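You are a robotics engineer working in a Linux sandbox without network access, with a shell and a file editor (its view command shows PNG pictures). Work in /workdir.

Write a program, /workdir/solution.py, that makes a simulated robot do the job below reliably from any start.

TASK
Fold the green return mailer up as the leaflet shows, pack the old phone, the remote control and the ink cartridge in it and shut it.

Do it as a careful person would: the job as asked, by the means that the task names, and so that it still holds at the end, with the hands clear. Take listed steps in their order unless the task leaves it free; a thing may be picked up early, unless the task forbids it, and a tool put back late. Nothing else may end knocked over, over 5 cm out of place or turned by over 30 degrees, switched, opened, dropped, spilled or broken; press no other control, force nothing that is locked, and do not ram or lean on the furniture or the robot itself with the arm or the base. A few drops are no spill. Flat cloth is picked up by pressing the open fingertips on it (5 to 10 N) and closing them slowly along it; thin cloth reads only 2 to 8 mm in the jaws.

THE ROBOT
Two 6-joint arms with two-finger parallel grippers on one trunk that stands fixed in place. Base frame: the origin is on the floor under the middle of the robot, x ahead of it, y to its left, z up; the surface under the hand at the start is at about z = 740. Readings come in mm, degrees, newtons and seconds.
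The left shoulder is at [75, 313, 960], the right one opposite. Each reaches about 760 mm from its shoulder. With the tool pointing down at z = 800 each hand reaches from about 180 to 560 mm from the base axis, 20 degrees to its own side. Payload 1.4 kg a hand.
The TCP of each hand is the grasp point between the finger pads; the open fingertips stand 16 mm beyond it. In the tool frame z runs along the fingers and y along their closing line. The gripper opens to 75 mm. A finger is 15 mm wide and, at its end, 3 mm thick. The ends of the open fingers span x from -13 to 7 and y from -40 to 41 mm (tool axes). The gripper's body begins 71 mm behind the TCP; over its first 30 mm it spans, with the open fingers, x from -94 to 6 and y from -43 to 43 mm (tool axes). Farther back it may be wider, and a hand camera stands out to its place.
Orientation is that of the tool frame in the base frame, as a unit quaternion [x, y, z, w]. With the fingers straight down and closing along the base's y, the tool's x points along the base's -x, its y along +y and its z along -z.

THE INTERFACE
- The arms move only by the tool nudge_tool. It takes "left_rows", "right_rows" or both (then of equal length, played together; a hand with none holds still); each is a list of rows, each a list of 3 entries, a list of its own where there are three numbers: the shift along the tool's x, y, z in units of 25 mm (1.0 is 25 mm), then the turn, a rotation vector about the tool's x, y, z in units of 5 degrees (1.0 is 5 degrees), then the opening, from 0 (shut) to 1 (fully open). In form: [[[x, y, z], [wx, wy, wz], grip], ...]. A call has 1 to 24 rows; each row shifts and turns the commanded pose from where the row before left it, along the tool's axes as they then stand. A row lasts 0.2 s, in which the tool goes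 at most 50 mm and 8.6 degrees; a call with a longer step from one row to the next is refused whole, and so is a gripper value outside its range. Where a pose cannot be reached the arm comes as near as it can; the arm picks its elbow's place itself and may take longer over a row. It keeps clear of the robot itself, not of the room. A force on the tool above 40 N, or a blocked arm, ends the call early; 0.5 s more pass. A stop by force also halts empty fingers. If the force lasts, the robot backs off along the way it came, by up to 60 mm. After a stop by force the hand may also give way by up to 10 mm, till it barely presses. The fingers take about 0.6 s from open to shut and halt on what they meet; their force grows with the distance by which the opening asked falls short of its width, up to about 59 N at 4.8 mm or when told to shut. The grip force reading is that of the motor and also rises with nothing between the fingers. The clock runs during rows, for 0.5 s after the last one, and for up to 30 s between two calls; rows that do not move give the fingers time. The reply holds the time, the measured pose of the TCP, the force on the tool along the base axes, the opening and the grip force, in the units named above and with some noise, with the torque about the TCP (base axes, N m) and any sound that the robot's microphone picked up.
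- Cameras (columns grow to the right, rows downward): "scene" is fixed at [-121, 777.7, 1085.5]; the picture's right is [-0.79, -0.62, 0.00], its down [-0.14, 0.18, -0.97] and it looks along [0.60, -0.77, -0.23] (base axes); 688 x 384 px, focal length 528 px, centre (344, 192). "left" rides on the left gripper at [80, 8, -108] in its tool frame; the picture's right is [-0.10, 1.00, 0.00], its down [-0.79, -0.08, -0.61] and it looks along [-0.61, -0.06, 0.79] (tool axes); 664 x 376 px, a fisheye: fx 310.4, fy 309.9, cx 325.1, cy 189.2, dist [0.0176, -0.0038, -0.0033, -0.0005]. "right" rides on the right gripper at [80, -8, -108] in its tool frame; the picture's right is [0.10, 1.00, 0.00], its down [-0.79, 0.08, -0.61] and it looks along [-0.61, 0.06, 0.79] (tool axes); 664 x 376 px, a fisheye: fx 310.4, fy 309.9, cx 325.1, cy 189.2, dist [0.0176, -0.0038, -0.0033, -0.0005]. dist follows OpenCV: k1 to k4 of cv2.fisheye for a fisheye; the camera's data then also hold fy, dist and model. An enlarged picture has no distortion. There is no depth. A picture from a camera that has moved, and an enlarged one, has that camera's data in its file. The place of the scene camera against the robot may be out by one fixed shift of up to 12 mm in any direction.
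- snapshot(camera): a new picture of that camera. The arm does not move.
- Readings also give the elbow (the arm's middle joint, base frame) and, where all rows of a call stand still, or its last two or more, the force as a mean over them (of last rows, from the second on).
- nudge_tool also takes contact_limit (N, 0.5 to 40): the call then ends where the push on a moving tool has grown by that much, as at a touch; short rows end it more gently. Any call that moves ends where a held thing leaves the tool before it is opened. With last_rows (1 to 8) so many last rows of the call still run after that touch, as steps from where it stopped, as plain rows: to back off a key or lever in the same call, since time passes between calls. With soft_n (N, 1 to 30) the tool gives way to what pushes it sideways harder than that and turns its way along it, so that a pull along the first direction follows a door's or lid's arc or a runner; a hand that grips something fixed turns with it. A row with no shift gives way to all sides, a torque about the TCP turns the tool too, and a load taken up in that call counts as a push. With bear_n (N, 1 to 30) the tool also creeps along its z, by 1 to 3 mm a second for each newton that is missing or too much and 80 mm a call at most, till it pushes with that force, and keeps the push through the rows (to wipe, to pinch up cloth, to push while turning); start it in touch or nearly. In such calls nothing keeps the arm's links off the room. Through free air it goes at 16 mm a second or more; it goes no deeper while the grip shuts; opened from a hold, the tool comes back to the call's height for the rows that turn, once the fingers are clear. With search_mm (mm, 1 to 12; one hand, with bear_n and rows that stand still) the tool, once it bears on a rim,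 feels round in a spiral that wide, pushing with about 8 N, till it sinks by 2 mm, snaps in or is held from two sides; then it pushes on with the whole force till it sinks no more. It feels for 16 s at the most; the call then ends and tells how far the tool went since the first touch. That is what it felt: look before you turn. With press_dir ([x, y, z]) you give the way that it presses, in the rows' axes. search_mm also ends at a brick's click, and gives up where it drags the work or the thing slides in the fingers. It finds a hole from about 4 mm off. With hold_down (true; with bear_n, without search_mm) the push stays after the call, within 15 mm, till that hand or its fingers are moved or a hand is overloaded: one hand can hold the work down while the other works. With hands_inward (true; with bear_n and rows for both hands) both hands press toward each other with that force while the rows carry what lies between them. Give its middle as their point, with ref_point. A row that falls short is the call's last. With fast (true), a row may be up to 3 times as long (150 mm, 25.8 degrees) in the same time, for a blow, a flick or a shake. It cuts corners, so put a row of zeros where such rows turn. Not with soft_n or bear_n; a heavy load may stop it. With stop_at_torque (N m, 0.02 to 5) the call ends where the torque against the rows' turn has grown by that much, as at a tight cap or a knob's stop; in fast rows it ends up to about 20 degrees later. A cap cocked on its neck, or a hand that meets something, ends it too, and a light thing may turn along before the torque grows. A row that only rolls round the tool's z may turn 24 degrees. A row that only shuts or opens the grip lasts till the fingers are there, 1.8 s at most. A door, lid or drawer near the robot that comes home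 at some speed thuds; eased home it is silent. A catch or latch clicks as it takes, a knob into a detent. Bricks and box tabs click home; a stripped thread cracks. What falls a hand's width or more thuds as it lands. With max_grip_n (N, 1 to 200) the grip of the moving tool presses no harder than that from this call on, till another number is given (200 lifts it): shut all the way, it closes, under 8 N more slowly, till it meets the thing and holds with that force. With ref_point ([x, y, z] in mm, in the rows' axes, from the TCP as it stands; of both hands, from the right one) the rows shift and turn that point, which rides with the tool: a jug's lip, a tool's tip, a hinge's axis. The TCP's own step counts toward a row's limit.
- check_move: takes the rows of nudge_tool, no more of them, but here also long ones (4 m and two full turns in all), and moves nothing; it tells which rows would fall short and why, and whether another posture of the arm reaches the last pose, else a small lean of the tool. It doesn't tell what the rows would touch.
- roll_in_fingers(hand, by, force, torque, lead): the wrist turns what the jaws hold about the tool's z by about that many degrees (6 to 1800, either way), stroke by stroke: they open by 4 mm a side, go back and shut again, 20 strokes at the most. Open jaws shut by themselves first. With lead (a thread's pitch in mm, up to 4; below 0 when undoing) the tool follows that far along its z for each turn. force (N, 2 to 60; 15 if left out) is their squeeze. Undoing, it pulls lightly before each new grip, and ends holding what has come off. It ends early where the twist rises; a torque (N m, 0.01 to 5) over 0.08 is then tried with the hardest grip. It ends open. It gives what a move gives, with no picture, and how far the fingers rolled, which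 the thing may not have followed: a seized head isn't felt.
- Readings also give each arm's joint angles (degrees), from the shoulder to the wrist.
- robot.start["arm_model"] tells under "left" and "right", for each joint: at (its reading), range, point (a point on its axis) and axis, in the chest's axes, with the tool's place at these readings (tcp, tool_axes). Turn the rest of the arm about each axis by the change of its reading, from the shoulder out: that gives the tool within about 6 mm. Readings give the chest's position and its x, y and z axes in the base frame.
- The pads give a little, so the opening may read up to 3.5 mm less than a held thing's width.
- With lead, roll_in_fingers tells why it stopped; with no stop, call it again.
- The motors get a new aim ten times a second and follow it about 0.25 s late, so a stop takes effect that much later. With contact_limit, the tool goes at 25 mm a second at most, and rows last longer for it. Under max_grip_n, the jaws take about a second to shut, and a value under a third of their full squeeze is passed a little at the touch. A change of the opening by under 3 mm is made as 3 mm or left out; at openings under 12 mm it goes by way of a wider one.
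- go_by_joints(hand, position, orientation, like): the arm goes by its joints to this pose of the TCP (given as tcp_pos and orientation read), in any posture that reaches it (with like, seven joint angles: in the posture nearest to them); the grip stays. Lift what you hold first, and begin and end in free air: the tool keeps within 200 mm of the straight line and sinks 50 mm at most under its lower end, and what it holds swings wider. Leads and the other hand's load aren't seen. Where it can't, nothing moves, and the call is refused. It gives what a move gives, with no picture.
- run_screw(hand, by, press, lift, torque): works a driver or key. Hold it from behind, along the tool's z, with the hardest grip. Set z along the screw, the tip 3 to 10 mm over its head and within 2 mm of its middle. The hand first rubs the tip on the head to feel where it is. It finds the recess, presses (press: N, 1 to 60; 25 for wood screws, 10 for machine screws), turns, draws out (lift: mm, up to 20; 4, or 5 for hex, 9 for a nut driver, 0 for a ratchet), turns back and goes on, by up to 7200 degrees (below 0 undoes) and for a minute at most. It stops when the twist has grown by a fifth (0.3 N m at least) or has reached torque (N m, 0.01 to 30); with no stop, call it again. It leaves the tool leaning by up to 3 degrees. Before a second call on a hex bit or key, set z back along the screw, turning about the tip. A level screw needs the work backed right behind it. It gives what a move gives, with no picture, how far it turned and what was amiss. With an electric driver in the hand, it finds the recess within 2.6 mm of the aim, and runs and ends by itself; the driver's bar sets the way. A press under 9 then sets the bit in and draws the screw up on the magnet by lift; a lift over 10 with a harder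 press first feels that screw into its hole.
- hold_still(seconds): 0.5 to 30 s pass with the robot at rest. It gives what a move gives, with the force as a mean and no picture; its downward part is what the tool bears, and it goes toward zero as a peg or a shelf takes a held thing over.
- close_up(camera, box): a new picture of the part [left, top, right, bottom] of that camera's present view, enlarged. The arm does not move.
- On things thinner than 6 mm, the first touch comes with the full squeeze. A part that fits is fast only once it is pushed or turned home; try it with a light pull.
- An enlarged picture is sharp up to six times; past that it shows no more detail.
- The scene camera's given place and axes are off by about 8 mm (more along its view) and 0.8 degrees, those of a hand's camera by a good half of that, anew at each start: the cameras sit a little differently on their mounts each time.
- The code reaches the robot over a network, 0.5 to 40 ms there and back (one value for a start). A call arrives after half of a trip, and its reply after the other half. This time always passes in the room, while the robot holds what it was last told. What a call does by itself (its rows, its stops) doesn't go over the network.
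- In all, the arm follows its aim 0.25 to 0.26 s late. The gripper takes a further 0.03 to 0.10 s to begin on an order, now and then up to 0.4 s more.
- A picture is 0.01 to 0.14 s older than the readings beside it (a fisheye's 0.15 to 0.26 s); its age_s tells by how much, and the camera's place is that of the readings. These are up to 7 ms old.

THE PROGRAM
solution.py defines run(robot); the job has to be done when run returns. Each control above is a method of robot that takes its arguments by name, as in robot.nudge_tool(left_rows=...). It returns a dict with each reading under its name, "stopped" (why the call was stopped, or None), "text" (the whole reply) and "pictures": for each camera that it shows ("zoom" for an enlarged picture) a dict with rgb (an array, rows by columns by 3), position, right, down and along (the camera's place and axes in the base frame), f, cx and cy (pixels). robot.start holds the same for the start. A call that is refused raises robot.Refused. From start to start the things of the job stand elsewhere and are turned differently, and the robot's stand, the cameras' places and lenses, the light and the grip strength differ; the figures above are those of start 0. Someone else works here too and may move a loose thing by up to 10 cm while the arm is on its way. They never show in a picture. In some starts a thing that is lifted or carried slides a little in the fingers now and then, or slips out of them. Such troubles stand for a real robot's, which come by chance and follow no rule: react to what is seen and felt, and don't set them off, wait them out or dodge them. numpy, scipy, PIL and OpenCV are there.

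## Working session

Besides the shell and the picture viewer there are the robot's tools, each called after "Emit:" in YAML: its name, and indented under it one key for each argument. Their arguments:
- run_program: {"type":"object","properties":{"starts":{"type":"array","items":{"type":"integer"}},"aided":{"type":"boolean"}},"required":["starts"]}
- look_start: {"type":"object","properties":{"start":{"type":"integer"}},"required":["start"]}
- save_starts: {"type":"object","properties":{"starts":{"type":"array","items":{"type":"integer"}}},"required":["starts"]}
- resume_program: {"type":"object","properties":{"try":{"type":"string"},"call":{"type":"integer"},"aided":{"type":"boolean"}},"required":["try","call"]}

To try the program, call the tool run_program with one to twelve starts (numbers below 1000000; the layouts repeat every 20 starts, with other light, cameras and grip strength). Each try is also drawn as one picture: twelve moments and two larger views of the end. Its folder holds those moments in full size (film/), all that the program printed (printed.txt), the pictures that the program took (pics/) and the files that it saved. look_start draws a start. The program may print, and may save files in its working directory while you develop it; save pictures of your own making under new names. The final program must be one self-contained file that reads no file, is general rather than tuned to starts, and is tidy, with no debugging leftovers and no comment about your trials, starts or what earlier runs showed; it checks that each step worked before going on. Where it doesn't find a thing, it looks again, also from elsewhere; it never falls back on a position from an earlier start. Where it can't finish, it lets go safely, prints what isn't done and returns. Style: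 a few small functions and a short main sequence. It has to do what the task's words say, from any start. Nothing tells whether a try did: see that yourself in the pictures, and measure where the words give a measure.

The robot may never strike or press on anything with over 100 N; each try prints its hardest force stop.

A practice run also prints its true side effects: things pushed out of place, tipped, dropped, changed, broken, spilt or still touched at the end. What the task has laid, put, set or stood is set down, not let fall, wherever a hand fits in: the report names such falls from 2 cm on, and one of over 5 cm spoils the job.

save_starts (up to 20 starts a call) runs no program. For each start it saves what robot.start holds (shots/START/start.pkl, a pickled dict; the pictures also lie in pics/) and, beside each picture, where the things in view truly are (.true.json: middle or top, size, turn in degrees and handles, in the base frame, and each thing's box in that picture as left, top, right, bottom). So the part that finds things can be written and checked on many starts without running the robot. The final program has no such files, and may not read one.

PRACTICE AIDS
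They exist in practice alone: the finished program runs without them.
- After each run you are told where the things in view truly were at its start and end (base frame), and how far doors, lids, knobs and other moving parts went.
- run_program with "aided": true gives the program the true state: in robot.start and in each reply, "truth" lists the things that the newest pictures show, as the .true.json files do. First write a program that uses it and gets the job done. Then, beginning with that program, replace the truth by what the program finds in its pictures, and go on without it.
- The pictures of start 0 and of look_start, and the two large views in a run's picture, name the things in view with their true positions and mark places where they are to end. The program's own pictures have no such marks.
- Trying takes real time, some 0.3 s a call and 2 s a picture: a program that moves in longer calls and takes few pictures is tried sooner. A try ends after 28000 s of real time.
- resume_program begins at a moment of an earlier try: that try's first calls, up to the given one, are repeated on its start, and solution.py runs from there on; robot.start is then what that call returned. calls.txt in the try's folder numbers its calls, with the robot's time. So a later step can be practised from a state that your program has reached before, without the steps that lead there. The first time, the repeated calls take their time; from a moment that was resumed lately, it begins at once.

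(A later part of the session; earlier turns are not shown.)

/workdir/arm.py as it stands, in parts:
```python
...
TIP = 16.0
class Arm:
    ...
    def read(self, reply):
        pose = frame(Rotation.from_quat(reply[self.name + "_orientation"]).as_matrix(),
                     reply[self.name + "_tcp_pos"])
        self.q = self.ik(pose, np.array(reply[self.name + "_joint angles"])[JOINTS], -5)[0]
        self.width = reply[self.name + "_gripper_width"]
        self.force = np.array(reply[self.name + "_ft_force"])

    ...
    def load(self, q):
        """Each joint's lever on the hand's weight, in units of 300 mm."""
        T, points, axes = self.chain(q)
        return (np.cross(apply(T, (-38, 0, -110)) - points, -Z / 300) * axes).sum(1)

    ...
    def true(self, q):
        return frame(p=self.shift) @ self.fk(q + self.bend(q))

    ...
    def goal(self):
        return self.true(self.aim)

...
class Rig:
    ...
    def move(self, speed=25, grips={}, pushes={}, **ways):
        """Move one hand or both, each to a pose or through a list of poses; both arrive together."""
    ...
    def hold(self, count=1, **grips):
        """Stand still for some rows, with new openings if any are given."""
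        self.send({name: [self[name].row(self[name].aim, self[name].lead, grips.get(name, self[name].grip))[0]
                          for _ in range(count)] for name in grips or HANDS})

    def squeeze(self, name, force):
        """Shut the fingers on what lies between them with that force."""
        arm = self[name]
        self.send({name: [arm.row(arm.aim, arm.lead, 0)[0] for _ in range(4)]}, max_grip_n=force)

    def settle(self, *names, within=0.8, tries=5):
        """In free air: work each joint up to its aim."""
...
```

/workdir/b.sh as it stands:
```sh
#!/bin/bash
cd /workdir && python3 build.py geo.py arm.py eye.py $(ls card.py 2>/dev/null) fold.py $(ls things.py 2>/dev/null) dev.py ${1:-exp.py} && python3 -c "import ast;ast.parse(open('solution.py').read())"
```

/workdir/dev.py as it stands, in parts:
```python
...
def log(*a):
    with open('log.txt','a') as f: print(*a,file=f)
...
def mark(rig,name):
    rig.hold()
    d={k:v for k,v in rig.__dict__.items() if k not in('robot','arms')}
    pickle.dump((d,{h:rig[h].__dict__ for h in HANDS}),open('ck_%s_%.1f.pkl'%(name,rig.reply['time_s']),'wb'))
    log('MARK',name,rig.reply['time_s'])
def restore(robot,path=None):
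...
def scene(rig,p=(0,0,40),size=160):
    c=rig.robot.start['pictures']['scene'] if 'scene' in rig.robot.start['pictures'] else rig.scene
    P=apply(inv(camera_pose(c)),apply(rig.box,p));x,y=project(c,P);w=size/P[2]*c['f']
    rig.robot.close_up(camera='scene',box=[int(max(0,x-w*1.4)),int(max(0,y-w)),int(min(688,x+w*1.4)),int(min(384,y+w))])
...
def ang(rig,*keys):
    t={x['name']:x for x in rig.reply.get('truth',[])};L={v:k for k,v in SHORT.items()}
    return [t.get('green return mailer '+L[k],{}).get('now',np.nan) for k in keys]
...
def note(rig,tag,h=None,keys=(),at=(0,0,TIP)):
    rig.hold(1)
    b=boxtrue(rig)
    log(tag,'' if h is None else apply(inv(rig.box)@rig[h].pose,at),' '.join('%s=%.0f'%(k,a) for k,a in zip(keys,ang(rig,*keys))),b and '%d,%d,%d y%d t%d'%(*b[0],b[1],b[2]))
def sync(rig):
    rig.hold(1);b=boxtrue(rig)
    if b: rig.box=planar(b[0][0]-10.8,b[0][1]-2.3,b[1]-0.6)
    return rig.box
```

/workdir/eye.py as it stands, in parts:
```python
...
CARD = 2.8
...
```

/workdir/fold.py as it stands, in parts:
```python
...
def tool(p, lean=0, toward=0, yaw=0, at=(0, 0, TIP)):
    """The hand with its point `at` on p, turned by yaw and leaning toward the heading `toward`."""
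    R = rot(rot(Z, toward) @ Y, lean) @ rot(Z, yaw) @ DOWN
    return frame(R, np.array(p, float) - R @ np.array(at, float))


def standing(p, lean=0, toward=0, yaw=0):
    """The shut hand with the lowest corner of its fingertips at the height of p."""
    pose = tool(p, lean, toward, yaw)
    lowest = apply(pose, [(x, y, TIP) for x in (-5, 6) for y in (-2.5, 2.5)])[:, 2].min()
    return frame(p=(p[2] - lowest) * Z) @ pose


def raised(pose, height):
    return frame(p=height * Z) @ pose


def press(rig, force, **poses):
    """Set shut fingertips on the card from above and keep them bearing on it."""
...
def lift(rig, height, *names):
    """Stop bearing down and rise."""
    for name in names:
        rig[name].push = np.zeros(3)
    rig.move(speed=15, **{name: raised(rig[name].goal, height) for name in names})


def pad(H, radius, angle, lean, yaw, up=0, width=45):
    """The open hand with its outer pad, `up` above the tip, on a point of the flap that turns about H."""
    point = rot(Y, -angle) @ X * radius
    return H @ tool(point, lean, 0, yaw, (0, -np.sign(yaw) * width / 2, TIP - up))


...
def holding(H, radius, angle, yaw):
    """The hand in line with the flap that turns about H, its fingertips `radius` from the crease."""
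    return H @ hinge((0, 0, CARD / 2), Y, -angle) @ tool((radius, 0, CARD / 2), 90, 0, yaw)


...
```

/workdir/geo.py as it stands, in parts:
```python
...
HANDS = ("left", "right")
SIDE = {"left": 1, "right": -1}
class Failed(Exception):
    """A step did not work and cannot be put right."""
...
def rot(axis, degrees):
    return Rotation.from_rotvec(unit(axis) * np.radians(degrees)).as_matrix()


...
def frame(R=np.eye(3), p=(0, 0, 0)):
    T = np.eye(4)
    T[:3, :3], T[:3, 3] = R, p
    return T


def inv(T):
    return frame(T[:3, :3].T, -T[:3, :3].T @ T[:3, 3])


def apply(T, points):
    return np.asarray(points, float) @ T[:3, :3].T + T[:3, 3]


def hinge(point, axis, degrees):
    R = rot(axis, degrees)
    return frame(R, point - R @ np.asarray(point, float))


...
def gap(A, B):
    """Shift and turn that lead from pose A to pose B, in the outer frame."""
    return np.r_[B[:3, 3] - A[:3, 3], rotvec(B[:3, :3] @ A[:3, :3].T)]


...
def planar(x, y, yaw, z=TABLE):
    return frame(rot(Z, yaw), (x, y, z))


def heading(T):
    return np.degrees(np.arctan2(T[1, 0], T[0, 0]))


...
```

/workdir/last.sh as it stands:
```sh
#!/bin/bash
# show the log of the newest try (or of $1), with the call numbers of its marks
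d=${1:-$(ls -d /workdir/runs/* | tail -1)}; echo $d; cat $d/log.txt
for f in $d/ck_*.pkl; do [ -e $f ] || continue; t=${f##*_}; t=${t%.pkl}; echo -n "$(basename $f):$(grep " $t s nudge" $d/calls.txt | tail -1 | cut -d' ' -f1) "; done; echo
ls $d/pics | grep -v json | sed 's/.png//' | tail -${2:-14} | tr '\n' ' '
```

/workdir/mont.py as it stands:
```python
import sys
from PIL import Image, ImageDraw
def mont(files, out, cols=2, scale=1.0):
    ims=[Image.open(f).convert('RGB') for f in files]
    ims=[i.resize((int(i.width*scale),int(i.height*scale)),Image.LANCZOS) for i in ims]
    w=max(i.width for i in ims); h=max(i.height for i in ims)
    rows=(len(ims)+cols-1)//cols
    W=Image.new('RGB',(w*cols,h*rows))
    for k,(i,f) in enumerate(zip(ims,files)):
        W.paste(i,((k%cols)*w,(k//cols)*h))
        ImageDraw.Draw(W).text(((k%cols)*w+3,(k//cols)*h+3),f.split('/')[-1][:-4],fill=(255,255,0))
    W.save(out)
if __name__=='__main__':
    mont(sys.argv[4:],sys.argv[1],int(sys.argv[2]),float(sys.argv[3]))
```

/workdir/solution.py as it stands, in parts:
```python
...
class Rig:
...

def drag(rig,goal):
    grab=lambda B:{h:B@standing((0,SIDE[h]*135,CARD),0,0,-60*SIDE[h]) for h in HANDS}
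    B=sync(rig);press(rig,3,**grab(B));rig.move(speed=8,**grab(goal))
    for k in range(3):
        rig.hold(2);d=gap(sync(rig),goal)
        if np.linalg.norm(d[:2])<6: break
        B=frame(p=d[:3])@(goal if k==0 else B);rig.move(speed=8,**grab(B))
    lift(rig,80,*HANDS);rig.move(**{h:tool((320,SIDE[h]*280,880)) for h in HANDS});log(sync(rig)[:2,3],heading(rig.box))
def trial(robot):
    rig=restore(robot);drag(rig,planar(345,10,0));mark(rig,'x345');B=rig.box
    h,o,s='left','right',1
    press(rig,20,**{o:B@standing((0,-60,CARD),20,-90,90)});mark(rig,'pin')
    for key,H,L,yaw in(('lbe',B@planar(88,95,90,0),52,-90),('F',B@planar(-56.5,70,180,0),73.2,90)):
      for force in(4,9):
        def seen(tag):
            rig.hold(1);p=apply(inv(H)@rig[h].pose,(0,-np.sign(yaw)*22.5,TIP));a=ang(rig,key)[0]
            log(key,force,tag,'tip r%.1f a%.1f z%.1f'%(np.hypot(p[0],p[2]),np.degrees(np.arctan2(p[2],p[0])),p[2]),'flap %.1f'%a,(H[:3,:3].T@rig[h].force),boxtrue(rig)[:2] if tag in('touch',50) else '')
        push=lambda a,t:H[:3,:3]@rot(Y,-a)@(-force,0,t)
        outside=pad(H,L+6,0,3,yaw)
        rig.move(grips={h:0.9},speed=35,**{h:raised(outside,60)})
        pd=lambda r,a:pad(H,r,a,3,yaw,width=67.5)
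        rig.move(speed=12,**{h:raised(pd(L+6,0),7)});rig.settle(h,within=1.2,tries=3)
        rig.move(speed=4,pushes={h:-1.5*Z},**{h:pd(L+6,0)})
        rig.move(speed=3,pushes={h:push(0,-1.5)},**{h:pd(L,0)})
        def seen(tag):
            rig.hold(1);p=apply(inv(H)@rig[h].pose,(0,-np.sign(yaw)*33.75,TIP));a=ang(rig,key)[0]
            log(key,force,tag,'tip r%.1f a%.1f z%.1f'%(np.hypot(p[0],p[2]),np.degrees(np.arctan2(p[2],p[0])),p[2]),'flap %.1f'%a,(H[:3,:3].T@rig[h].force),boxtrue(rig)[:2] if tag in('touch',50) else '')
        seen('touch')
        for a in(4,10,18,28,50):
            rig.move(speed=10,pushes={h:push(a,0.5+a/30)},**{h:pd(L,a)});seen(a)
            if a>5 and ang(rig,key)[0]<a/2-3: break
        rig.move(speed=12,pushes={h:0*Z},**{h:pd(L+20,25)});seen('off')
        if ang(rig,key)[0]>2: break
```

Emit:
resume_program:
  try: "024_start5"
  call: 62
  aided: true

```text
start 5: the program ran to its end; ended at 132 s after 52 calls; force stops 0; side effects: return box is still touched; return box front is still touched; picture: runs/027_start5/film.png
truly, at the start (base frame, mm): green return mailer middle [303.0, 58.0, 741.0], turned -92.0 degrees; old phone middle [527.0, -242.0, 748.0], turned -64.0 degrees; green return mailer inside top [307.0, 57.0, 743.0], turned -92.0 degrees; remote control middle [517.0, 308.0, 748.0], turned -3.0 degrees; ink cartridge middle [599.0, 212.0, 748.0], turned -90.0 degrees; green return mailer right wall top middle [297.0, -117.0, 741.0], turned to 0.0 degrees (shut 90.0, open 0.0); green return mailer right outer wall middle [298.0, -77.0, 741.0], turned to -0.0 degrees (shut 90.0, open 0.0); green return mailer right inner wall middle [295.0, -156.0, 741.0], turned to 0.0 degrees (shut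 90.0, open 0.0); green return mailer right back ear middle [390.0, -66.0, 741.0], turned to 0.0 degrees (shut 90.0, open 0.0); green return mailer right front ear middle [207.0, -59.0, 741.0], turned to -0.0 degrees (shut 90.0, open 0.0); green return mailer right lid wing middle [483.0, -63.0, 741.0], turned to 0.0 degrees (shut 90.0, open 0.0); green return mailer back wall middle [397.0, 54.0, 741.0], turned to -0.0 degrees (shut 90.0, open 0.0); green return mailer front wall middle [211.0, 61.0, 741.0], turned to -0.0 degrees (shut 90.0, open 0.0); green return mailer lid middle [488.0, 51.0, 741.0], turned to -0.0 degrees (shut 90.0, open 0.0); green return mailer left inner wall middle [311.0, 271.0, 741.0], turned to 0.0 degrees (shut 90.0, open 0.0); green return mailer left back ear middle [399.0, 174.0, 741.0], turned to 0.0 degrees (shut 90.0, open 0.0)
truly, at the end (base frame, mm): green return mailer middle [351.0, 12.0, 741.0], turned -89.0 degrees; old phone middle [527.0, -242.0, 748.0], turned -64.0 degrees; green return mailer inside top [355.0, 12.0, 743.0], turned -89.0 degrees; remote control middle [517.0, 308.0, 748.0], turned -3.0 degrees; ink cartridge middle [599.0, 212.0, 748.0], turned -90.0 degrees; green return mailer left front ear middle [256.0, 130.0, 742.0], turned to 0.0 degrees (shut 90.0, open 0.0); green return mailer right outer wall middle [354.0, -123.0, 741.0], turned to 0.0 degrees (shut 90.0, open 0.0); green return mailer front wall middle [258.0, 10.0, 742.0], turned to 0.0 degrees (shut 90.0, open 0.0); green return mailer right front ear middle [262.0, -110.0, 742.0], turned to 0.0 degrees (shut 90.0, open 0.0); green return mailer right back ear middle [446.0, -106.0, 742.0], turned to 0.0 degrees (shut 90.0, open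 0.0); green return mailer right wall top middle [355.0, -162.0, 742.0], turned to 0.2 degrees (shut 90.0, open 0.0); green return mailer left outer wall middle [348.0, 147.0, 742.0], turned to 0.0 degrees (shut 90.0, open 0.0); green return mailer back wall middle [444.0, 15.0, 741.0], turned to 0.0 degrees (shut 90.0, open 0.0); green return mailer left wall top middle [347.0, 187.0, 742.0], turned to 0.1 degrees (shut 90.0, open 0.0); green return mailer right inner wall middle [356.0, -202.0, 742.0], turned to -0.0 degrees (shut 90.0, open 0.0); green return mailer left inner wall middle [346.0, 226.0, 742.0], turned to -0.0 degrees (shut 90.0, open 0.0)
truly, parts that move: green return mailer right wall top turns from 90 (shut) to 0 (open) degrees: 0 at the start, 0 to 0.2 on the way, 0.2 at the end; green return mailer right outer wall turns from 90 (shut) to 0 (open) degrees: -0 at the start, -0 to -0 on the way, 0 at the end; green return mailer right inner wall turns from 90 (shut) to 0 (open) degrees: 0 at the start, 0 to 0 on the way, -0 at the end; green return mailer right back ear turns from 90 (shut) to 0 (open) degrees: 0 at the start, 0 to 0 on the way, 0 at the end; green return mailer right front ear turns from 90 (shut) to 0 (open) degrees: -0 at the start, -0 to -0 on the way, 0 at the end; green return mailer right lid wing turns from 90 (shut) to 0 (open) degrees: 0 at the start, 0 to 0 on the way, 0 at the end; green return mailer back wall turns from 90 (shut) to 0 (open) degrees: -0 at the start, -0 to -0 on the way, 0 at the end; green return mailer front wall turns from 90 (shut) to 0 (open) degrees: -0 at the start, -0 to -0 on the way, 0 at the end
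```

```bash
cd /workdir && ./last.sh 2>/dev/null
```

```text
/workdir/runs/027_start5
restored /workdir/runs/024_start5/ck_dragged_72.5.pkl 0.5000000000001137
[340.2  10.7] 0.4
MARK x345 94.6
MARK pin 103.8
lbe 4 touch tip r49.4 a-0.8 z-0.6 flap -0.0 [7.  6.5 2.8] ([351.0, 12.0, 741.0], 1.0)
lbe 4 4 tip r49.3 a4.0 z3.4 flap 2.4 [ 3.4  1.  -4.4] 
lbe 4 10 tip r49.2 a7.7 z6.6 flap 6.1 [ 3.9 -1.1 -4. ] 
lbe 4 18 tip r49.5 a14.9 z12.8 flap 12.9 [ 3.1 -0.6 -4.1] 
lbe 4 28 tip r50.0 a25.0 z21.1 flap 22.5 [ 3.9 -0.2 -3.4] 
lbe 4 50 tip r51.4 a50.2 z39.5 flap 47.1 [ 5.5 -0.4 -1.3] ([351.0, 12.0, 741.0], 1.0)
lbe 4 off tip r72.4 a23.8 z29.3 flap 20.1 [-3.  -8.1 -2.4] 
FAILED ['left hand out of reach, approached as far as the arm can: row 2 (row 2: the arm would meet the other arm; short by 7.0 mm and 1.0 degrees)']
ck_pin_103.8.pkl:87 ck_x345_94.6.pkl:80 
```

```bash
cd /workdir
python3 - <<'E'
s=open('fold.py').read()
s=s[:s.index('def pad(')]
s+='''def holding(H, radius, angle, yaw, tilt=0):
    """The hand in line with the flap that turns about H, its fingertips `radius` from the crease."""
    along = tool((radius, 0, CARD / 2), 90, 0, yaw) @ hinge((0, 0, TIP), Y, -tilt)
    return H @ hinge((0, 0, CARD / 2), Y, -angle) @ along


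def pad(H, radius, angle, yaw, width, lean=0, tilt=0, up=0):
    """The open hand with its outer pad, `up` above the tip, on a point of the flap that turns about H."""
    point = rot(Y, -angle) @ X * radius - up * Z
    return H @ tool(point, lean, 0, yaw, (0, -np.sign(yaw) * width / 2, TIP)) @ hinge((0, 0, TIP), Y, -tilt)


def hoist(rig, name, H, length, yaw, top=50, force=4, seen=lambda tag: None):
    """Lift a flat flap of the pinned blank: a pad pushes on its edge and carries it up."""
    def push(angle, along, across):
        return {name: H[:3, :3] @ rot(Y, -angle) @ (-along, 0, across)}

    def at(radius, angle):
        return pad(H, radius, angle, yaw, 67.5, lean=3)

    rig.move(grips={name: 0.9}, speed=35, **{name: raised(at(length + 5, 0), 60)})
    rig.move(speed=12, **{name: raised(at(length + 5, 0), 7)})
    rig.settle(name, within=1.2, tries=3)
    rig.move(speed=4, pushes=push(0, 0, -3), **{name: at(length + 5, 0)})
    rig.move(speed=2, pushes=push(0, force + 2, -3), **{name: at(length, 0)})
    seen("touch")
    rig.move(speed=2, pushes=push(4, force, 0.6), **{name: at(length, 4)})
    rig.move(speed=8, pushes=push(top, force, 2), **{name: [at(length, a) for a in np.linspace(10, top, 5)]})
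    seen("up")
    rig.move(speed=12, pushes=push(0, 0, 0), **{name: at(length + 15, 18)})


def take(rig, name, H, length, yaw, tilt=25, depth=30, seen=lambda tag: None):
    """Raise a flat flap of the pinned blank upright and take it by its faces."""
    for _ in range(3):
        hoist(rig, name, H, length, yaw, seen=seen)
        rig.move(speed=12, grips={name: 0.6}, **{name: [pad(H, length + 12, 20, yaw, 45, tilt=tilt),
                                                        pad(H, length + 8, 0, yaw, 45, tilt=tilt, up=-6)]})
        seen("low")
        way = [pad(H, length, a, yaw, 45, tilt=tilt, up=min(depth - 8, length * np.sin(np.radians(a)) - 6))
               for a in (20, 30, 40, 50, 60)]
        rig.move(speed=10, **{name: way + [holding(H, length - depth, 90, yaw, tilt)]})
        seen("swept")
        rig.squeeze(name, 200)
        seen("shut")
        if rig[name].width > 1:
            return
    raise Failed("a flap would not come up")


def crease(rig, name, at, start, top, seconds, seen=lambda tag: None):
    """Bend the held flap well past its place and keep it there, so that it stays when it is let go."""
    rig.move(speed=14, **{name: [at(a) for a in np.linspace(start, top, 8)]})
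    rig.robot.hold_still(seconds=seconds)
    seen("over")
    rig.move(speed=14, **{name: [at(a) for a in np.linspace(top, 90, 5)]})
    rig.hold(2, **{name: 0.4})
    rig.move(speed=20, **{name: rig[name].goal @ frame(p=-60 * Z)})
    seen("free")
'''
open('fold.py','w').write(s)
s=open('dev.py').read()
s=s[:s.index('def trial(robot)')] if 'def trial(robot)' in s else s
s+='''
def drag(rig,goal):
    grab=lambda B:{h:B@standing((0,SIDE[h]*135,CARD),0,0,-60*SIDE[h]) for h in HANDS}
    B=sync(rig);press(rig,3,**grab(B));rig.move(speed=8,**grab(goal))
    for k in range(3):
        rig.hold(2);d=gap(sync(rig),goal)
        if np.linalg.norm(d[:2])<6: break
        B=frame(p=d[:3])@(goal if k==0 else B);rig.move(speed=8,**grab(B))
    lift(rig,80,*HANDS);rig.move(**{h:tool((320,SIDE[h]*280,880)) for h in HANDS});log(sync(rig)[:2,3],heading(rig.box))
def watcher(rig,h,*keys):
    return lambda tag:note(rig,'%s w%.1f %s'%(tag,rig[h].width,gap(rig[h].goal,rig[h].pose).round()),None,keys)
def park(rig,*hands): rig.move(speed=40,**{h:[raised(rig[h].goal,max(0,860-rig[h].goal[2,3])),tool((320,SIDE[h]*290,900))] for h in hands})
'''
open('dev.py','w').write(s)
E
cat > exp.py <<'E'
def trial(robot):
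    rig=restore(robot)
    for key,h,o,u,v,turn,L,yaw in(('F','left','right',-56.5,70,180,73.2,90),('lbe','left','right',88,95,90,52,-90),('rbe','right','left',88,-95,-90,52,90)):
        B=sync(rig);s=SIDE[h];H=B@planar(u,v,turn,0);seen=watcher(rig,h,key)
        press(rig,20,**{o:B@standing((0,-s*60,CARD),30,-s*90,0)})
        take(rig,h,H,L,yaw,seen=seen)
        lift(rig,40,o);park(rig,o)
        crease(rig,h,lambda a:holding(H,L-30,a,yaw,25),90,146,20,seen)
        park(rig,h);mark(rig,key)
    scene(rig,(0,0,40))
E
./b.sh
```

```text
(no output)
```

Emit:
resume_program:
  try: "027_start5"
  call: 80
  aided: true

```text
start 5: the program ran to its end; ended at 177 s after 64 calls; force stops 0; side effects: return box is still touched; picture: runs/028_start5/film.png
truly, at the start (base frame, mm): green return mailer middle [303.0, 58.0, 741.0], turned -92.0 degrees; old phone middle [527.0, -242.0, 748.0], turned -64.0 degrees; green return mailer inside top [307.0, 57.0, 743.0], turned -92.0 degrees; remote control middle [517.0, 308.0, 748.0], turned -3.0 degrees; ink cartridge middle [599.0, 212.0, 748.0], turned -90.0 degrees; green return mailer right wall top middle [297.0, -117.0, 741.0], turned to 0.0 degrees (shut 90.0, open 0.0); green return mailer right outer wall middle [298.0, -77.0, 741.0], turned to -0.0 degrees (shut 90.0, open 0.0); green return mailer right inner wall middle [295.0, -156.0, 741.0], turned to 0.0 degrees (shut 90.0, open 0.0); green return mailer right back ear middle [390.0, -66.0, 741.0], turned to 0.0 degrees (shut 90.0, open 0.0); green return mailer right front ear middle [207.0, -59.0, 741.0], turned to -0.0 degrees (shut 90.0, open 0.0); green return mailer right lid wing middle [483.0, -63.0, 741.0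], turned to 0.0 degrees (shut 90.0, open 0.0); green return mailer back wall middle [397.0, 54.0, 741.0], turned to -0.0 degrees (shut 90.0, open 0.0); green return mailer front wall middle [211.0, 61.0, 741.0], turned to -0.0 degrees (shut 90.0, open 0.0); green return mailer lid middle [488.0, 51.0, 741.0], turned to -0.0 degrees (shut 90.0, open 0.0); green return mailer left inner wall middle [311.0, 271.0, 741.0], turned to 0.0 degrees (shut 90.0, open 0.0); green return mailer left back ear middle [399.0, 174.0, 741.0], turned to 0.0 degrees (shut 90.0, open 0.0)
truly, at the end (base frame, mm): green return mailer middle [351.0, 13.0, 741.0], turned -89.0 degrees; old phone middle [527.0, -242.0, 748.0], turned -64.0 degrees; green return mailer inside top [355.0, 13.0, 743.0], turned -89.0 degrees; remote control middle [517.0, 308.0, 748.0], turned -3.0 degrees; ink cartridge middle [599.0, 212.0, 748.0], turned -90.0 degrees; green return mailer right outer wall middle [354.0, -122.0, 741.0], turned to 0.0 degrees (shut 90.0, open 0.0); green return mailer left front ear middle [257.0, 131.0, 742.0], turned to 0.0 degrees (shut 90.0, open 0.0); green return mailer left outer wall middle [349.0, 148.0, 742.0], turned to 0.1 degrees (shut 90.0, open 0.0); green return mailer front wall middle [259.0, 11.0, 741.0], turned to 0.0 degrees (shut 90.0, open 0.0); green return mailer right back ear middle [446.0, -106.0, 742.0], turned to 0.0 degrees (shut 90.0, open 0.0); green return mailer right front ear middle [262.0, -109.0, 742.0], turned to 0.0 degrees (shut 90.0, open 0.0); green return mailer right wall top middle [355.0, -162.0, 742.0], turned to 0.2 degrees (shut 90.0, open 0.0); green return mailer back wall middle [445.0, 15.0, 741.0], turned to 0.0 degrees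 (shut 90.0, open 0.0); green return mailer left wall top middle [348.0, 187.0, 742.0], turned to 0.0 degrees (shut 90.0, open 0.0); green return mailer right inner wall middle [356.0, -201.0, 742.0], turned to -0.0 degrees (shut 90.0, open 0.0); green return mailer left inner wall middle [347.0, 227.0, 742.0], turned to -0.0 degrees (shut 90.0, open 0.0)
truly, parts that move: green return mailer right wall top turns from 90 (shut) to 0 (open) degrees: 0 at the start, 0 to 0.2 on the way, 0.2 at the end; green return mailer right outer wall turns from 90 (shut) to 0 (open) degrees: -0 at the start, -0 to -0 on the way, 0 at the end; green return mailer right inner wall turns from 90 (shut) to 0 (open) degrees: 0 at the start, 0 to 0 on the way, -0 at the end; green return mailer right back ear turns from 90 (shut) to 0 (open) degrees: 0 at the start, 0 to 0 on the way, 0 at the end; green return mailer right front ear turns from 90 (shut) to 0 (open) degrees: -0 at the start, -0 to -0 on the way, 0 at the end; green return mailer right lid wing turns from 90 (shut) to 0 (open) degrees: 0 at the start, 0 to 0 on the way, 0 at the end; green return mailer back wall turns from 90 (shut) to 0 (open) degrees: -0 at the start, -0 to -0 on the way, 0 at the end; green return mailer front wall turns from 90 (shut) to 0 (open) degrees: -0 at the start, -0 to 1.4 on the way, 0 at the end
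```

```bash
cd /workdir && ./last.sh 2>/dev/null
```

```text
/workdir/runs/028_start5
restored /workdir/runs/027_start5/ck_x345_94.6.pkl 0.8999999999999204
touch w67.7 [ 3.  5.  1.  1. -0. -0.]  F=0 351,13,741 y1 t0
up w67.4 [20. -7. -1. -1. -4.  0.]  F=0 351,13,741 y1 t0
low w45.1 [-7.  7.  1.  1.  1.  1.]  F=0 351,13,741 y1 t0
swept w45.3 [ 1.  1.  1.  0. -0.  0.]  F=0 351,13,741 y1 t0
shut w0.0 [ 0.  2.  0.  0.  0. -0.]  F=0 351,13,741 y1 t0
touch w68.0 [ 4.  2.  1.  0. -1.  0.]  F=0 351,13,741 y1 t0
up w67.5 [20. -7. -0. -1. -5.  0.]  F=0 351,13,741 y1 t0
low w45.4 [-6.  8.  1.  2.  1.  1.]  F=0 351,13,741 y1 t0
swept w45.4 [-0.  1.  0. -0. -0.  1.]  F=0 351,13,741 y1 t0
shut w0.0 [-1.  1. -0.  0.  0.  0.]  F=0 351,13,741 y1 t0
touch w68.3 [ 2. -0.  1. -0. -0. -0.]  F=0 351,13,741 y1 t0
up w68.0 [17. -6. -1. -2. -4. -0.]  F=0 351,13,741 y1 t0
low w45.0 [-4.  6.  0.  1.  1.  1.]  F=0 351,13,741 y1 t0
swept w45.0 [ 1.  2. -1.  0. -0.  1.]  F=0 351,13,741 y1 t0
shut w0.0 [ 0.  2. -1.  0.  0. -0.]  F=0 351,13,741 y1 t0
FAILED a flap would not come up
```

```bash
cd /workdir && sed -i 's/return pad(H, radius, angle, yaw, 67.5, lean=3)/return pad(H, radius, angle, yaw, 75, lean=7.5)/; s/rig.move(grips={name: 0.9}, speed=35/rig.move(grips={name: 1}, speed=35/' fold.py && ./b.sh
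```

```text
(no output)
```

Emit:
resume_program:
  try: "027_start5"
  call: 80
  aided: true

```text
start 5: the program ran to its end; ended at 122 s after 21 calls; force stops 0; side effects: return box is still touched; picture: runs/029_start5/film.png
truly, at the start (base frame, mm): green return mailer middle [303.0, 58.0, 741.0], turned -92.0 degrees; old phone middle [527.0, -242.0, 748.0], turned -64.0 degrees; green return mailer inside top [307.0, 57.0, 743.0], turned -92.0 degrees; remote control middle [517.0, 308.0, 748.0], turned -3.0 degrees; ink cartridge middle [599.0, 212.0, 748.0], turned -90.0 degrees; green return mailer right wall top middle [297.0, -117.0, 741.0], turned to 0.0 degrees (shut 90.0, open 0.0); green return mailer right outer wall middle [298.0, -77.0, 741.0], turned to -0.0 degrees (shut 90.0, open 0.0); green return mailer right inner wall middle [295.0, -156.0, 741.0], turned to 0.0 degrees (shut 90.0, open 0.0); green return mailer right back ear middle [390.0, -66.0, 741.0], turned to 0.0 degrees (shut 90.0, open 0.0); green return mailer right front ear middle [207.0, -59.0, 741.0], turned to -0.0 degrees (shut 90.0, open 0.0); green return mailer right lid wing middle [483.0, -63.0, 741.0], turned to 0.0 degrees (shut 90.0, open 0.0); green return mailer back wall middle [397.0, 54.0, 741.0], turned to -0.0 degrees (shut 90.0, open 0.0); green return mailer front wall middle [211.0, 61.0, 741.0], turned to -0.0 degrees (shut 90.0, open 0.0); green return mailer lid middle [488.0, 51.0, 741.0], turned to -0.0 degrees (shut 90.0, open 0.0); green return mailer left inner wall middle [311.0, 271.0, 741.0], turned to 0.0 degrees (shut 90.0, open 0.0); green return mailer left back ear middle [399.0, 174.0, 741.0], turned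 to 0.0 degrees (shut 90.0, open 0.0)
truly, at the end (base frame, mm): green return mailer middle [351.0, 13.0, 741.0], turned -89.0 degrees; old phone middle [527.0, -242.0, 748.0], turned -64.0 degrees; green return mailer inside top [355.0, 13.0, 743.0], turned -89.0 degrees; remote control middle [517.0, 308.0, 748.0], turned -3.0 degrees; ink cartridge middle [599.0, 212.0, 748.0], turned -90.0 degrees; green return mailer left front ear middle [257.0, 131.0, 742.0], turned to 0.0 degrees (shut 90.0, open 0.0); green return mailer right outer wall middle [354.0, -122.0, 741.0], turned to 0.0 degrees (shut 90.0, open 0.0); green return mailer front wall middle [259.0, 10.0, 741.0], turned to 0.0 degrees (shut 90.0, open 0.0); green return mailer right back ear middle [446.0, -105.0, 742.0], turned to 0.0 degrees (shut 90.0, open 0.0); green return mailer right front ear middle [262.0, -110.0, 742.0], turned to 0.0 degrees (shut 90.0, open 0.0); green return mailer right wall top middle [355.0, -162.0, 742.0], turned to 0.2 degrees (shut 90.0, open 0.0); green return mailer back wall middle [444.0, 15.0, 741.0], turned to 0.0 degrees (shut 90.0, open 0.0); green return mailer left outer wall middle [348.0, 148.0, 742.0], turned to 0.1 degrees (shut 90.0, open 0.0); green return mailer right inner wall middle [356.0, -201.0, 742.0], turned to -0.0 degrees (shut 90.0, open 0.0); green return mailer left wall top middle [347.0, 187.0, 742.0], turned to 0.1 degrees (shut 90.0, open 0.0); green return mailer left inner wall middle [346.0, 227.0, 742.0], turned to -0.0 degrees (shut 90.0, open 0.0)
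truly, parts that move: green return mailer right wall top turns from 90 (shut) to 0 (open) degrees: 0 at the start, 0 to 0.2 on the way, 0.2 at the end; green return mailer right outer wall turns from 90 (shut) to 0 (open) degrees: -0 at the start, -0 to -0 on the way, 0 at the end; green return mailer right inner wall turns from 90 (shut) to 0 (open) degrees: 0 at the start, 0 to 0 on the way, -0 at the end; green return mailer right back ear turns from 90 (shut) to 0 (open) degrees: 0 at the start, 0 to 0 on the way, 0 at the end; green return mailer right front ear turns from 90 (shut) to 0 (open) degrees: -0 at the start, -0 to -0 on the way, 0 at the end; green return mailer right lid wing turns from 90 (shut) to 0 (open) degrees: 0 at the start, 0 to 0 on the way, 0 at the end; green return mailer back wall turns from 90 (shut) to 0 (open) degrees: -0 at the start, -0 to -0 on the way, 0 at the end; green return mailer front wall turns from 90 (shut) to 0 (open) degrees: -0 at the start, -0 to 1 on the way, 0 at the end
```

```bash
cd /workdir && ./last.sh 2>/dev/null
```

```text
/workdir/runs/029_start5
restored /workdir/runs/027_start5/ck_x345_94.6.pkl 0.8999999999999204
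touch w75.0 [ 3.  3.  2.  0. -0.  0.]  F=0 351,13,741 y1 t0
up w75.0 [19. -6.  1. -1. -4.  0.]  F=0 351,13,741 y1 t0
FAILED ["left hand out of reach, approached as far as the arm can: row 6 (row 6: the arm would meet the robot's body; short by 7.0 mm and 1.0 degrees)"]
```

```bash
cd /workdir && cat > exp.py <<'E'
def trial(robot):
    rig=restore(robot)
    h,o='left','right';B=sync(rig);H=B@planar(-56.5,70,180,0)
    press(rig,20,**{o:B@standing((0,-60,CARD),30,-90,0)})
    at=lambda r,a:pad(H,r,a,90,75,lean=5)
    def seen(tag):
        rig.hold(2);log(tag,apply(inv(H)@rig[h].pose,[(0,-37.5,TIP),(0,37.5,TIP)]).ravel(),rig[h].force,rig.reply['left_torque'],ang(rig,'F'))
    rig.move(grips={h:1},**{h:raised(at(80,0),60)});rig.move(speed=12,**{h:raised(at(80,0),7)});rig.settle(h);seen('hover');robot.snapshot(camera=h)
    for f in(1,3,6,3):
        rig.move(speed=4,pushes={h:-f*Z},**{h:at(80,0)});seen('down %d'%f)
    robot.snapshot(camera=h);scene(rig,(-130,70,30),70)
    rig.move(speed=2,pushes={h:H[:3,:3]@(-6,0,-3)},**{h:at(73,0)});seen('touch')
    robot.snapshot(camera=h)
    for a in(2,4,8,14):
        rig.move(speed=2,pushes={h:H[:3,:3]@(-4,0,.6)},**{h:at(73,a)});seen(a)
    robot.snapshot(camera=h)
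E
./b.sh
```

```text
(no output)
```

Emit:
resume_program:
  try: "027_start5"
  call: 80
  aided: true

```text
start 5: the program ran to its end; ended at 130 s after 37 calls; force stops 0; side effects: return box is still touched; picture: runs/030_start5/film.png
truly, at the start (base frame, mm): green return mailer middle [303.0, 58.0, 741.0], turned -92.0 degrees; old phone middle [527.0, -242.0, 748.0], turned -64.0 degrees; green return mailer inside top [307.0, 57.0, 743.0], turned -92.0 degrees; remote control middle [517.0, 308.0, 748.0], turned -3.0 degrees; ink cartridge middle [599.0, 212.0, 748.0], turned -90.0 degrees; green return mailer right wall top middle [297.0, -117.0, 741.0], turned to 0.0 degrees (shut 90.0, open 0.0); green return mailer right outer wall middle [298.0, -77.0, 741.0], turned to -0.0 degrees (shut 90.0, open 0.0); green return mailer right inner wall middle [295.0, -156.0, 741.0], turned to 0.0 degrees (shut 90.0, open 0.0); green return mailer right back ear middle [390.0, -66.0, 741.0], turned to 0.0 degrees (shut 90.0, open 0.0); green return mailer right front ear middle [207.0, -59.0, 741.0], turned to -0.0 degrees (shut 90.0, open 0.0); green return mailer right lid wing middle [483.0, -63.0, 741.0], turned to 0.0 degrees (shut 90.0, open 0.0); green return mailer back wall middle [397.0, 54.0, 741.0], turned to -0.0 degrees (shut 90.0, open 0.0); green return mailer front wall middle [211.0, 61.0, 741.0], turned to -0.0 degrees (shut 90.0, open 0.0); green return mailer lid middle [488.0, 51.0, 741.0], turned to -0.0 degrees (shut 90.0, open 0.0); green return mailer left inner wall middle [311.0, 271.0, 741.0], turned to 0.0 degrees (shut 90.0, open 0.0); green return mailer left back ear middle [399.0, 174.0, 741.0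], turned to 0.0 degrees (shut 90.0, open 0.0)
truly, at the end (base frame, mm): green return mailer middle [351.0, 13.0, 741.0], turned -89.0 degrees; old phone middle [527.0, -242.0, 748.0], turned -64.0 degrees; green return mailer inside top [355.0, 13.0, 743.0], turned -89.0 degrees; remote control middle [517.0, 308.0, 748.0], turned -3.0 degrees; ink cartridge middle [599.0, 212.0, 748.0], turned -90.0 degrees; green return mailer right outer wall middle [354.0, -122.0, 741.0], turned to 0.0 degrees (shut 90.0, open 0.0); green return mailer left front ear middle [257.0, 131.0, 742.0], turned to 0.0 degrees (shut 90.0, open 0.0); green return mailer front wall middle [259.0, 10.0, 742.0], turned to 0.0 degrees (shut 90.0, open 0.0); green return mailer right back ear middle [446.0, -105.0, 742.0], turned to 0.0 degrees (shut 90.0, open 0.0); green return mailer right front ear middle [262.0, -110.0, 742.0], turned to 0.0 degrees (shut 90.0, open 0.0); green return mailer right wall top middle [355.0, -162.0, 742.0], turned to 0.2 degrees (shut 90.0, open 0.0); green return mailer left outer wall middle [348.0, 147.0, 742.0], turned to 0.1 degrees (shut 90.0, open 0.0); green return mailer back wall middle [444.0, 15.0, 741.0], turned to 0.0 degrees (shut 90.0, open 0.0); green return mailer left wall top middle [347.0, 187.0, 742.0], turned to 0.1 degrees (shut 90.0, open 0.0); green return mailer right inner wall middle [356.0, -202.0, 742.0], turned to -0.0 degrees (shut 90.0, open 0.0); green return mailer left inner wall middle [346.0, 227.0, 742.0], turned to -0.0 degrees (shut 90.0, open 0.0)
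truly, parts that move: green return mailer right wall top turns from 90 (shut) to 0 (open) degrees: 0 at the start, 0 to 0.2 on the way, 0.2 at the end; green return mailer right outer wall turns from 90 (shut) to 0 (open) degrees: -0 at the start, -0 to -0 on the way, 0 at the end; green return mailer right inner wall turns from 90 (shut) to 0 (open) degrees: 0 at the start, 0 to 0 on the way, -0 at the end; green return mailer right back ear turns from 90 (shut) to 0 (open) degrees: 0 at the start, 0 to 0 on the way, 0 at the end; green return mailer right front ear turns from 90 (shut) to 0 (open) degrees: -0 at the start, -0 to -0 on the way, 0 at the end; green return mailer right lid wing turns from 90 (shut) to 0 (open) degrees: 0 at the start, 0 to 0 on the way, 0 at the end; green return mailer back wall turns from 90 (shut) to 0 (open) degrees: -0 at the start, -0 to -0 on the way, 0 at the end; green return mailer front wall turns from 90 (shut) to 0 (open) degrees: -0 at the start, -0 to 4.1 on the way, 0 at the end
```

```bash
cd /workdir && ./last.sh 2>/dev/null; d=$(ls -d runs/*|tail -1); python3 mont.py v/a.png 2 0.8 $(ls $d/pics/*.png | sed -n '1p;3,5p')
```

```text
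/workdir/runs/030_start5
restored /workdir/runs/027_start5/ck_x345_94.6.pkl 0.8999999999999204
hover [80.2 -0.7  6.7  5.5 -0.3 13.3] [ 2.3 -4.  -1.4] [0.01, 0.07, 0.09] [0.0]
down 1 [81.6 -2.5  1.3  6.8 -2.1  7.5] [-0.8 -0.5  8.1] [-0.06, 0.34, 0.11] [0.0]
down 3 [81.8 -2.5  1.1  7.  -2.2  7.3] [ 0.3 -0.1  8.4] [-0.03, 0.36, 0.1] [0.0]
down 6 [82.4 -2.2  0.6  7.6 -1.8  6.7] [ 1.3 -1.3 12.5] [-0.03, 0.48, 0.06] [0.0]
down 3 [81.9 -2.4  1.   7.2 -2.   7. ] [0.4 0.  9.3] [-0.1, 0.37, 0.08] [0.0]
touch [70.1 -4.   1.4 -4.6 -4.2  8.5] [-7.9  3.9  5.4] [-0.07, 0.24, 0.05] [0.0]
2 [69.7 -3.7  2.2 -5.  -3.9  9.5] [-4.4 -0.5 -3.4] [-0.14, 0.06, 0.02] [0.1]
4 [69.7 -3.7  3.7 -5.  -3.9 10.9] [-3.5 -0.3 -4.6] [-0.11, 0.06, 0.02] [1.1]
8 [69.4 -4.   7.4 -5.2 -4.2 14.5] [-5.2  0.9 -5.5] [-0.08, 0.05, 0.03] [4.1]
14 [ 50.3   5.7  22.2 -23.7   5.7  34.4] [-1.7  0.8 -2.6] [-0.05, 0.04, 0.07] [0.0]

118_left 128_left 129_zoom 132_left 142_left 
```

View /workdir/v/a.png

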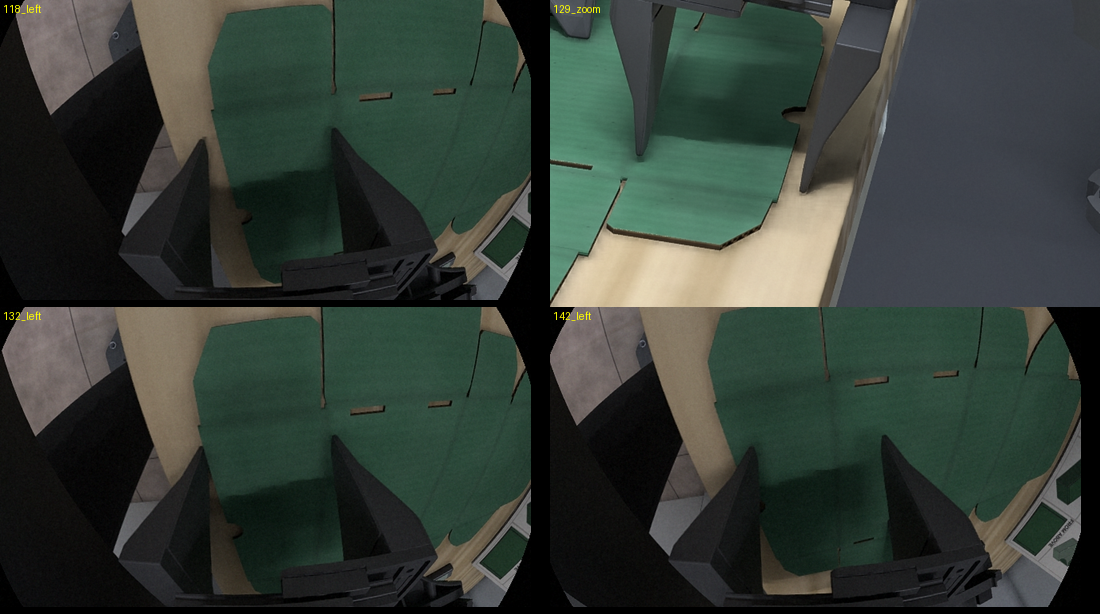

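```bash
cd /workdir
python3 - <<'E'
s=open('fold.py').read()
s+='''

def prise(rig, name, H, length, yaw, top=45, bear=25, squeeze=15, seen=lambda tag: None):
    """Lift a flat flap: one fingertip bears on the card by the crease, the other pad takes the edge."""
    arm, inner = rig[name], np.sign(yaw)
    foot = min(length + 5 - 75, 0.0)

    def pose(angle, width):
        flat = tool((foot, 0, CARD), 2.2, 0, yaw, (0, inner * width / 2, TIP))
        return raised(H @ hinge((foot - 2, 0, CARD), Y, -angle) @ flat, -0.5)

    rig.move(grips={name: 1}, **{name: raised(pose(0, 75), 60)})
    rig.move(speed=12, **{name: raised(pose(0, 75), 7)})
    rig.settle(name)
    arm.pusher = np.array([0, inner * 32, TIP])
    rig.move(speed=4, **{name: pose(0, 75)})
    rig.move(pushes={name: -bear * Z}, **{name: pose(0, 75)})
    seen("down")
    rig.squeeze(name, squeeze)
    width = arm.width
    seen("shut")
    arm.pusher = np.array([0, inner * width / 2, TIP])
    for a in (10, 25, top):
        rig.move(speed=14, **{name: [pose(angle, rig[name].width) for angle in (a - 5, a)]})
        seen("up")
    rig.move(pushes={name: 0 * Z}, grips={name: 1}, speed=3, **{name: raised(pose(top, 75), 5)})
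    arm.pusher = TIP * Z
    lift(rig, 60, name)
    seen("off")
'''
open('fold.py','w').write(s)
E
cat > exp.py <<'E'
def trial(robot):
    rig=restore(robot)
    h,o='left','right'
    for k in range(3):
        B=sync(rig);H=B@planar(-56.5,60,180,0);seen=watcher(rig,h,'F')
        prise(rig,h,H,73.2,90,seen=seen,squeeze=15 if ang(rig,'F')[0]<10 else 22)
        mark(rig,'p%d'%k)
E
./b.sh
```

```text
(no output)
```

Emit:
resume_program:
  try: "027_start5"
  call: 80
  aided: true

```text
start 5: the program ran to its end; ended at 103 s after 6 calls; force stops 0; side effects: return box is still touched; picture: runs/031_start5/film.png
truly, at the start (base frame, mm): green return mailer middle [303.0, 58.0, 741.0], turned -92.0 degrees; old phone middle [527.0, -242.0, 748.0], turned -64.0 degrees; green return mailer inside top [307.0, 57.0, 743.0], turned -92.0 degrees; remote control middle [517.0, 308.0, 748.0], turned -3.0 degrees; ink cartridge middle [599.0, 212.0, 748.0], turned -90.0 degrees; green return mailer right wall top middle [297.0, -117.0, 741.0], turned to 0.0 degrees (shut 90.0, open 0.0); green return mailer right outer wall middle [298.0, -77.0, 741.0], turned to -0.0 degrees (shut 90.0, open 0.0); green return mailer right inner wall middle [295.0, -156.0, 741.0], turned to 0.0 degrees (shut 90.0, open 0.0); green return mailer right back ear middle [390.0, -66.0, 741.0], turned to 0.0 degrees (shut 90.0, open 0.0); green return mailer right front ear middle [207.0, -59.0, 741.0], turned to -0.0 degrees (shut 90.0, open 0.0); green return mailer right lid wing middle [483.0, -63.0, 741.0], turned to 0.0 degrees (shut 90.0, open 0.0); green return mailer back wall middle [397.0, 54.0, 741.0], turned to -0.0 degrees (shut 90.0,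 open 0.0); green return mailer front wall middle [211.0, 61.0, 741.0], turned to -0.0 degrees (shut 90.0, open 0.0); green return mailer lid middle [488.0, 51.0, 741.0], turned to -0.0 degrees (shut 90.0, open 0.0); green return mailer left inner wall middle [311.0, 271.0, 741.0], turned to 0.0 degrees (shut 90.0, open 0.0); green return mailer left back ear middle [399.0, 174.0, 741.0], turned to 0.0 degrees (shut 90.0, open 0.0)
truly, at the end (base frame, mm): green return mailer middle [351.0, 13.0, 742.0], turned -89.0 degrees; old phone middle [527.0, -242.0, 748.0], turned -64.0 degrees; green return mailer inside top [355.0, 13.0, 743.0], turned -89.0 degrees; remote control middle [517.0, 308.0, 748.0], turned -3.0 degrees; ink cartridge middle [599.0, 212.0, 748.0], turned -90.0 degrees; green return mailer left front ear middle [256.0, 130.0, 742.0], turned to 0.0 degrees (shut 90.0, open 0.0); green return mailer front wall middle [258.0, 10.0, 741.0], turned to 0.0 degrees (shut 90.0, open 0.0); green return mailer left outer wall middle [347.0, 147.0, 742.0], turned to 0.0 degrees (shut 90.0, open 0.0); green return mailer left wall top middle [346.0, 187.0, 742.0], turned to 0.1 degrees (shut 90.0, open 0.0); green return mailer right inner wall middle [356.0, -201.0, 742.0], turned to -0.0 degrees (shut 90.0, open 0.0); green return mailer left inner wall middle [345.0, 227.0, 742.0], turned to -0.0 degrees (shut 90.0, open 0.0); green return mailer right front ear middle [262.0, -110.0, 742.0], turned to 0.0 degrees (shut 90.0, open 0.0); green return mailer right wall top middle [355.0, -162.0, 742.0], turned to 0.2 degrees (shut 90.0, open 0.0); green return mailer left back ear middle [439.0, 135.0, 742.0], turned to 0.0 degrees (shut 90.0, open 0.0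); green return mailer back wall middle [444.0, 15.0, 742.0], turned to -0.0 degrees (shut 90.0, open 0.0); green return mailer right outer wall middle [354.0, -122.0, 742.0], turned to -0.0 degrees (shut 90.0, open 0.0)
truly, parts that move: green return mailer right wall top turns from 90 (shut) to 0 (open) degrees: 0 at the start, 0 to 0.2 on the way, 0.2 at the end; green return mailer right outer wall turns from 90 (shut) to 0 (open) degrees: -0 at the start, -0 to -0 on the way, -0 at the end; green return mailer right inner wall turns from 90 (shut) to 0 (open) degrees: 0 at the start, 0 to 0 on the way, -0 at the end; green return mailer right back ear turns from 90 (shut) to 0 (open) degrees: 0 at the start, 0 to 0 on the way, 0 at the end; green return mailer right front ear turns from 90 (shut) to 0 (open) degrees: -0 at the start, -0 to -0 on the way, 0 at the end; green return mailer right lid wing turns from 90 (shut) to 0 (open) degrees: 0 at the start, 0 to 0 on the way, 0 at the end; green return mailer back wall turns from 90 (shut) to 0 (open) degrees: -0 at the start, -0 to -0 on the way, -0 at the end; green return mailer front wall turns from 90 (shut) to 0 (open) degrees: -0 at the start, -0 to -0 on the way, 0 at the end
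```

```bash
cd /workdir && ./last.sh 2>/dev/null
```

```text
/workdir/runs/031_start5
restored /workdir/runs/027_start5/ck_x345_94.6.pkl 0.8999999999999204
FAILED ["left hand out of reach, approached as far as the arm can: row 1 (row 1: the arm would meet the robot's body; short by 8.0 mm and 2.0 degrees)"]
```

```bash
cd /workdir && cat > lay.py <<'E'
import json,glob,numpy as np
from geo import *
def layout(n):
    seen={}
    for f in glob.glob('shots/%d/**/*.true.json'%n,recursive=True):
        t=json.load(open(f));t=t if isinstance(t,list) else t['things']
        for x in t: seen[x['name']]=x
    return seen
E
python3 - <<'E'
from lay import *
names=set()
for n in range(20):
    s=layout(n);names|={k for k in s if 'mailer' not in k}
    b=s.get('green return mailer')
    if not b: print(n,'no box');continue
    B=planar(*b['centre'][:2],b['yaw']+90)
    print(n,'%d,%d,%d'%(*b['centre'][:2],b['yaw']+90),'|',*['%s %d,%d,%d'%(k.split()[-1][:3],*s[k]['centre'][:2],s[k]['yaw']) if k in s else '-' for k in('old phone','remote control','ink cartridge')])
print(names)
E
```

```text
0 399,29,1 | pho 619,-201,136 con 452,342,-117 car 598,289,-86
1 392,81,-13 | pho 602,-239,-180 con 671,296,-8 car 573,279,-143
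2 355,-13,-24 | pho 601,-368,-53 con 576,179,-107 car 332,256,120
3 330,10,9 | pho 653,-357,-98 con 652,151,-155 car 517,244,69
4 380,-180,25 | pho 570,-357,-164 con 659,109,-158 car 497,125,-62
5 303,58,-2 | pho 527,-242,-64 con 517,308,-3 car 599,212,-90
6 313,6,29 | pho 629,-238,159 con 650,249,-158 car 526,288,-43
7 264,58,-5 | pho 537,-281,79 con 474,246,-80 car 591,260,-15
8 300,-52,-6 | pho 430,-414,-105 con 564,163,-142 car 450,211,-149
9 310,79,-15 | pho 497,-174,57 con 530,267,-145 car 656,276,-36
10 329,-31,-17 | pho 501,-300,172 con 564,98,65 car 600,306,-106
11 383,-56,-35 | pho 651,-279,-20 con 487,238,-98 car 611,208,-76
12 249,7,-1 | pho 491,-282,36 con 571,182,-111 car 495,278,58
13 357,-55,18 | pho 597,-285,-162 con 613,179,102 car 744,264,149
14 347,-88,-19 | pho 657,-249,-16 con 639,39,158 car 544,209,110
15 414,-30,-26 | pho 620,-393,-48 con 630,152,88 car 626,258,100
16 374,-157,16 | pho 514,-398,128 con 582,76,66 car 478,102,-3
17 305,78,-12 | pho 526,-250,83 con 490,285,169 car 583,250,71
18 267,46,-17 | pho 564,-188,130 con 485,232,145 car 597,147,-93
19 309,106,-24 | pho 610,-220,175 con 559,303,-148 car 720,293,167
{'old phone', 'remote control', 'bottle cap', 'ink cartridge'}
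```

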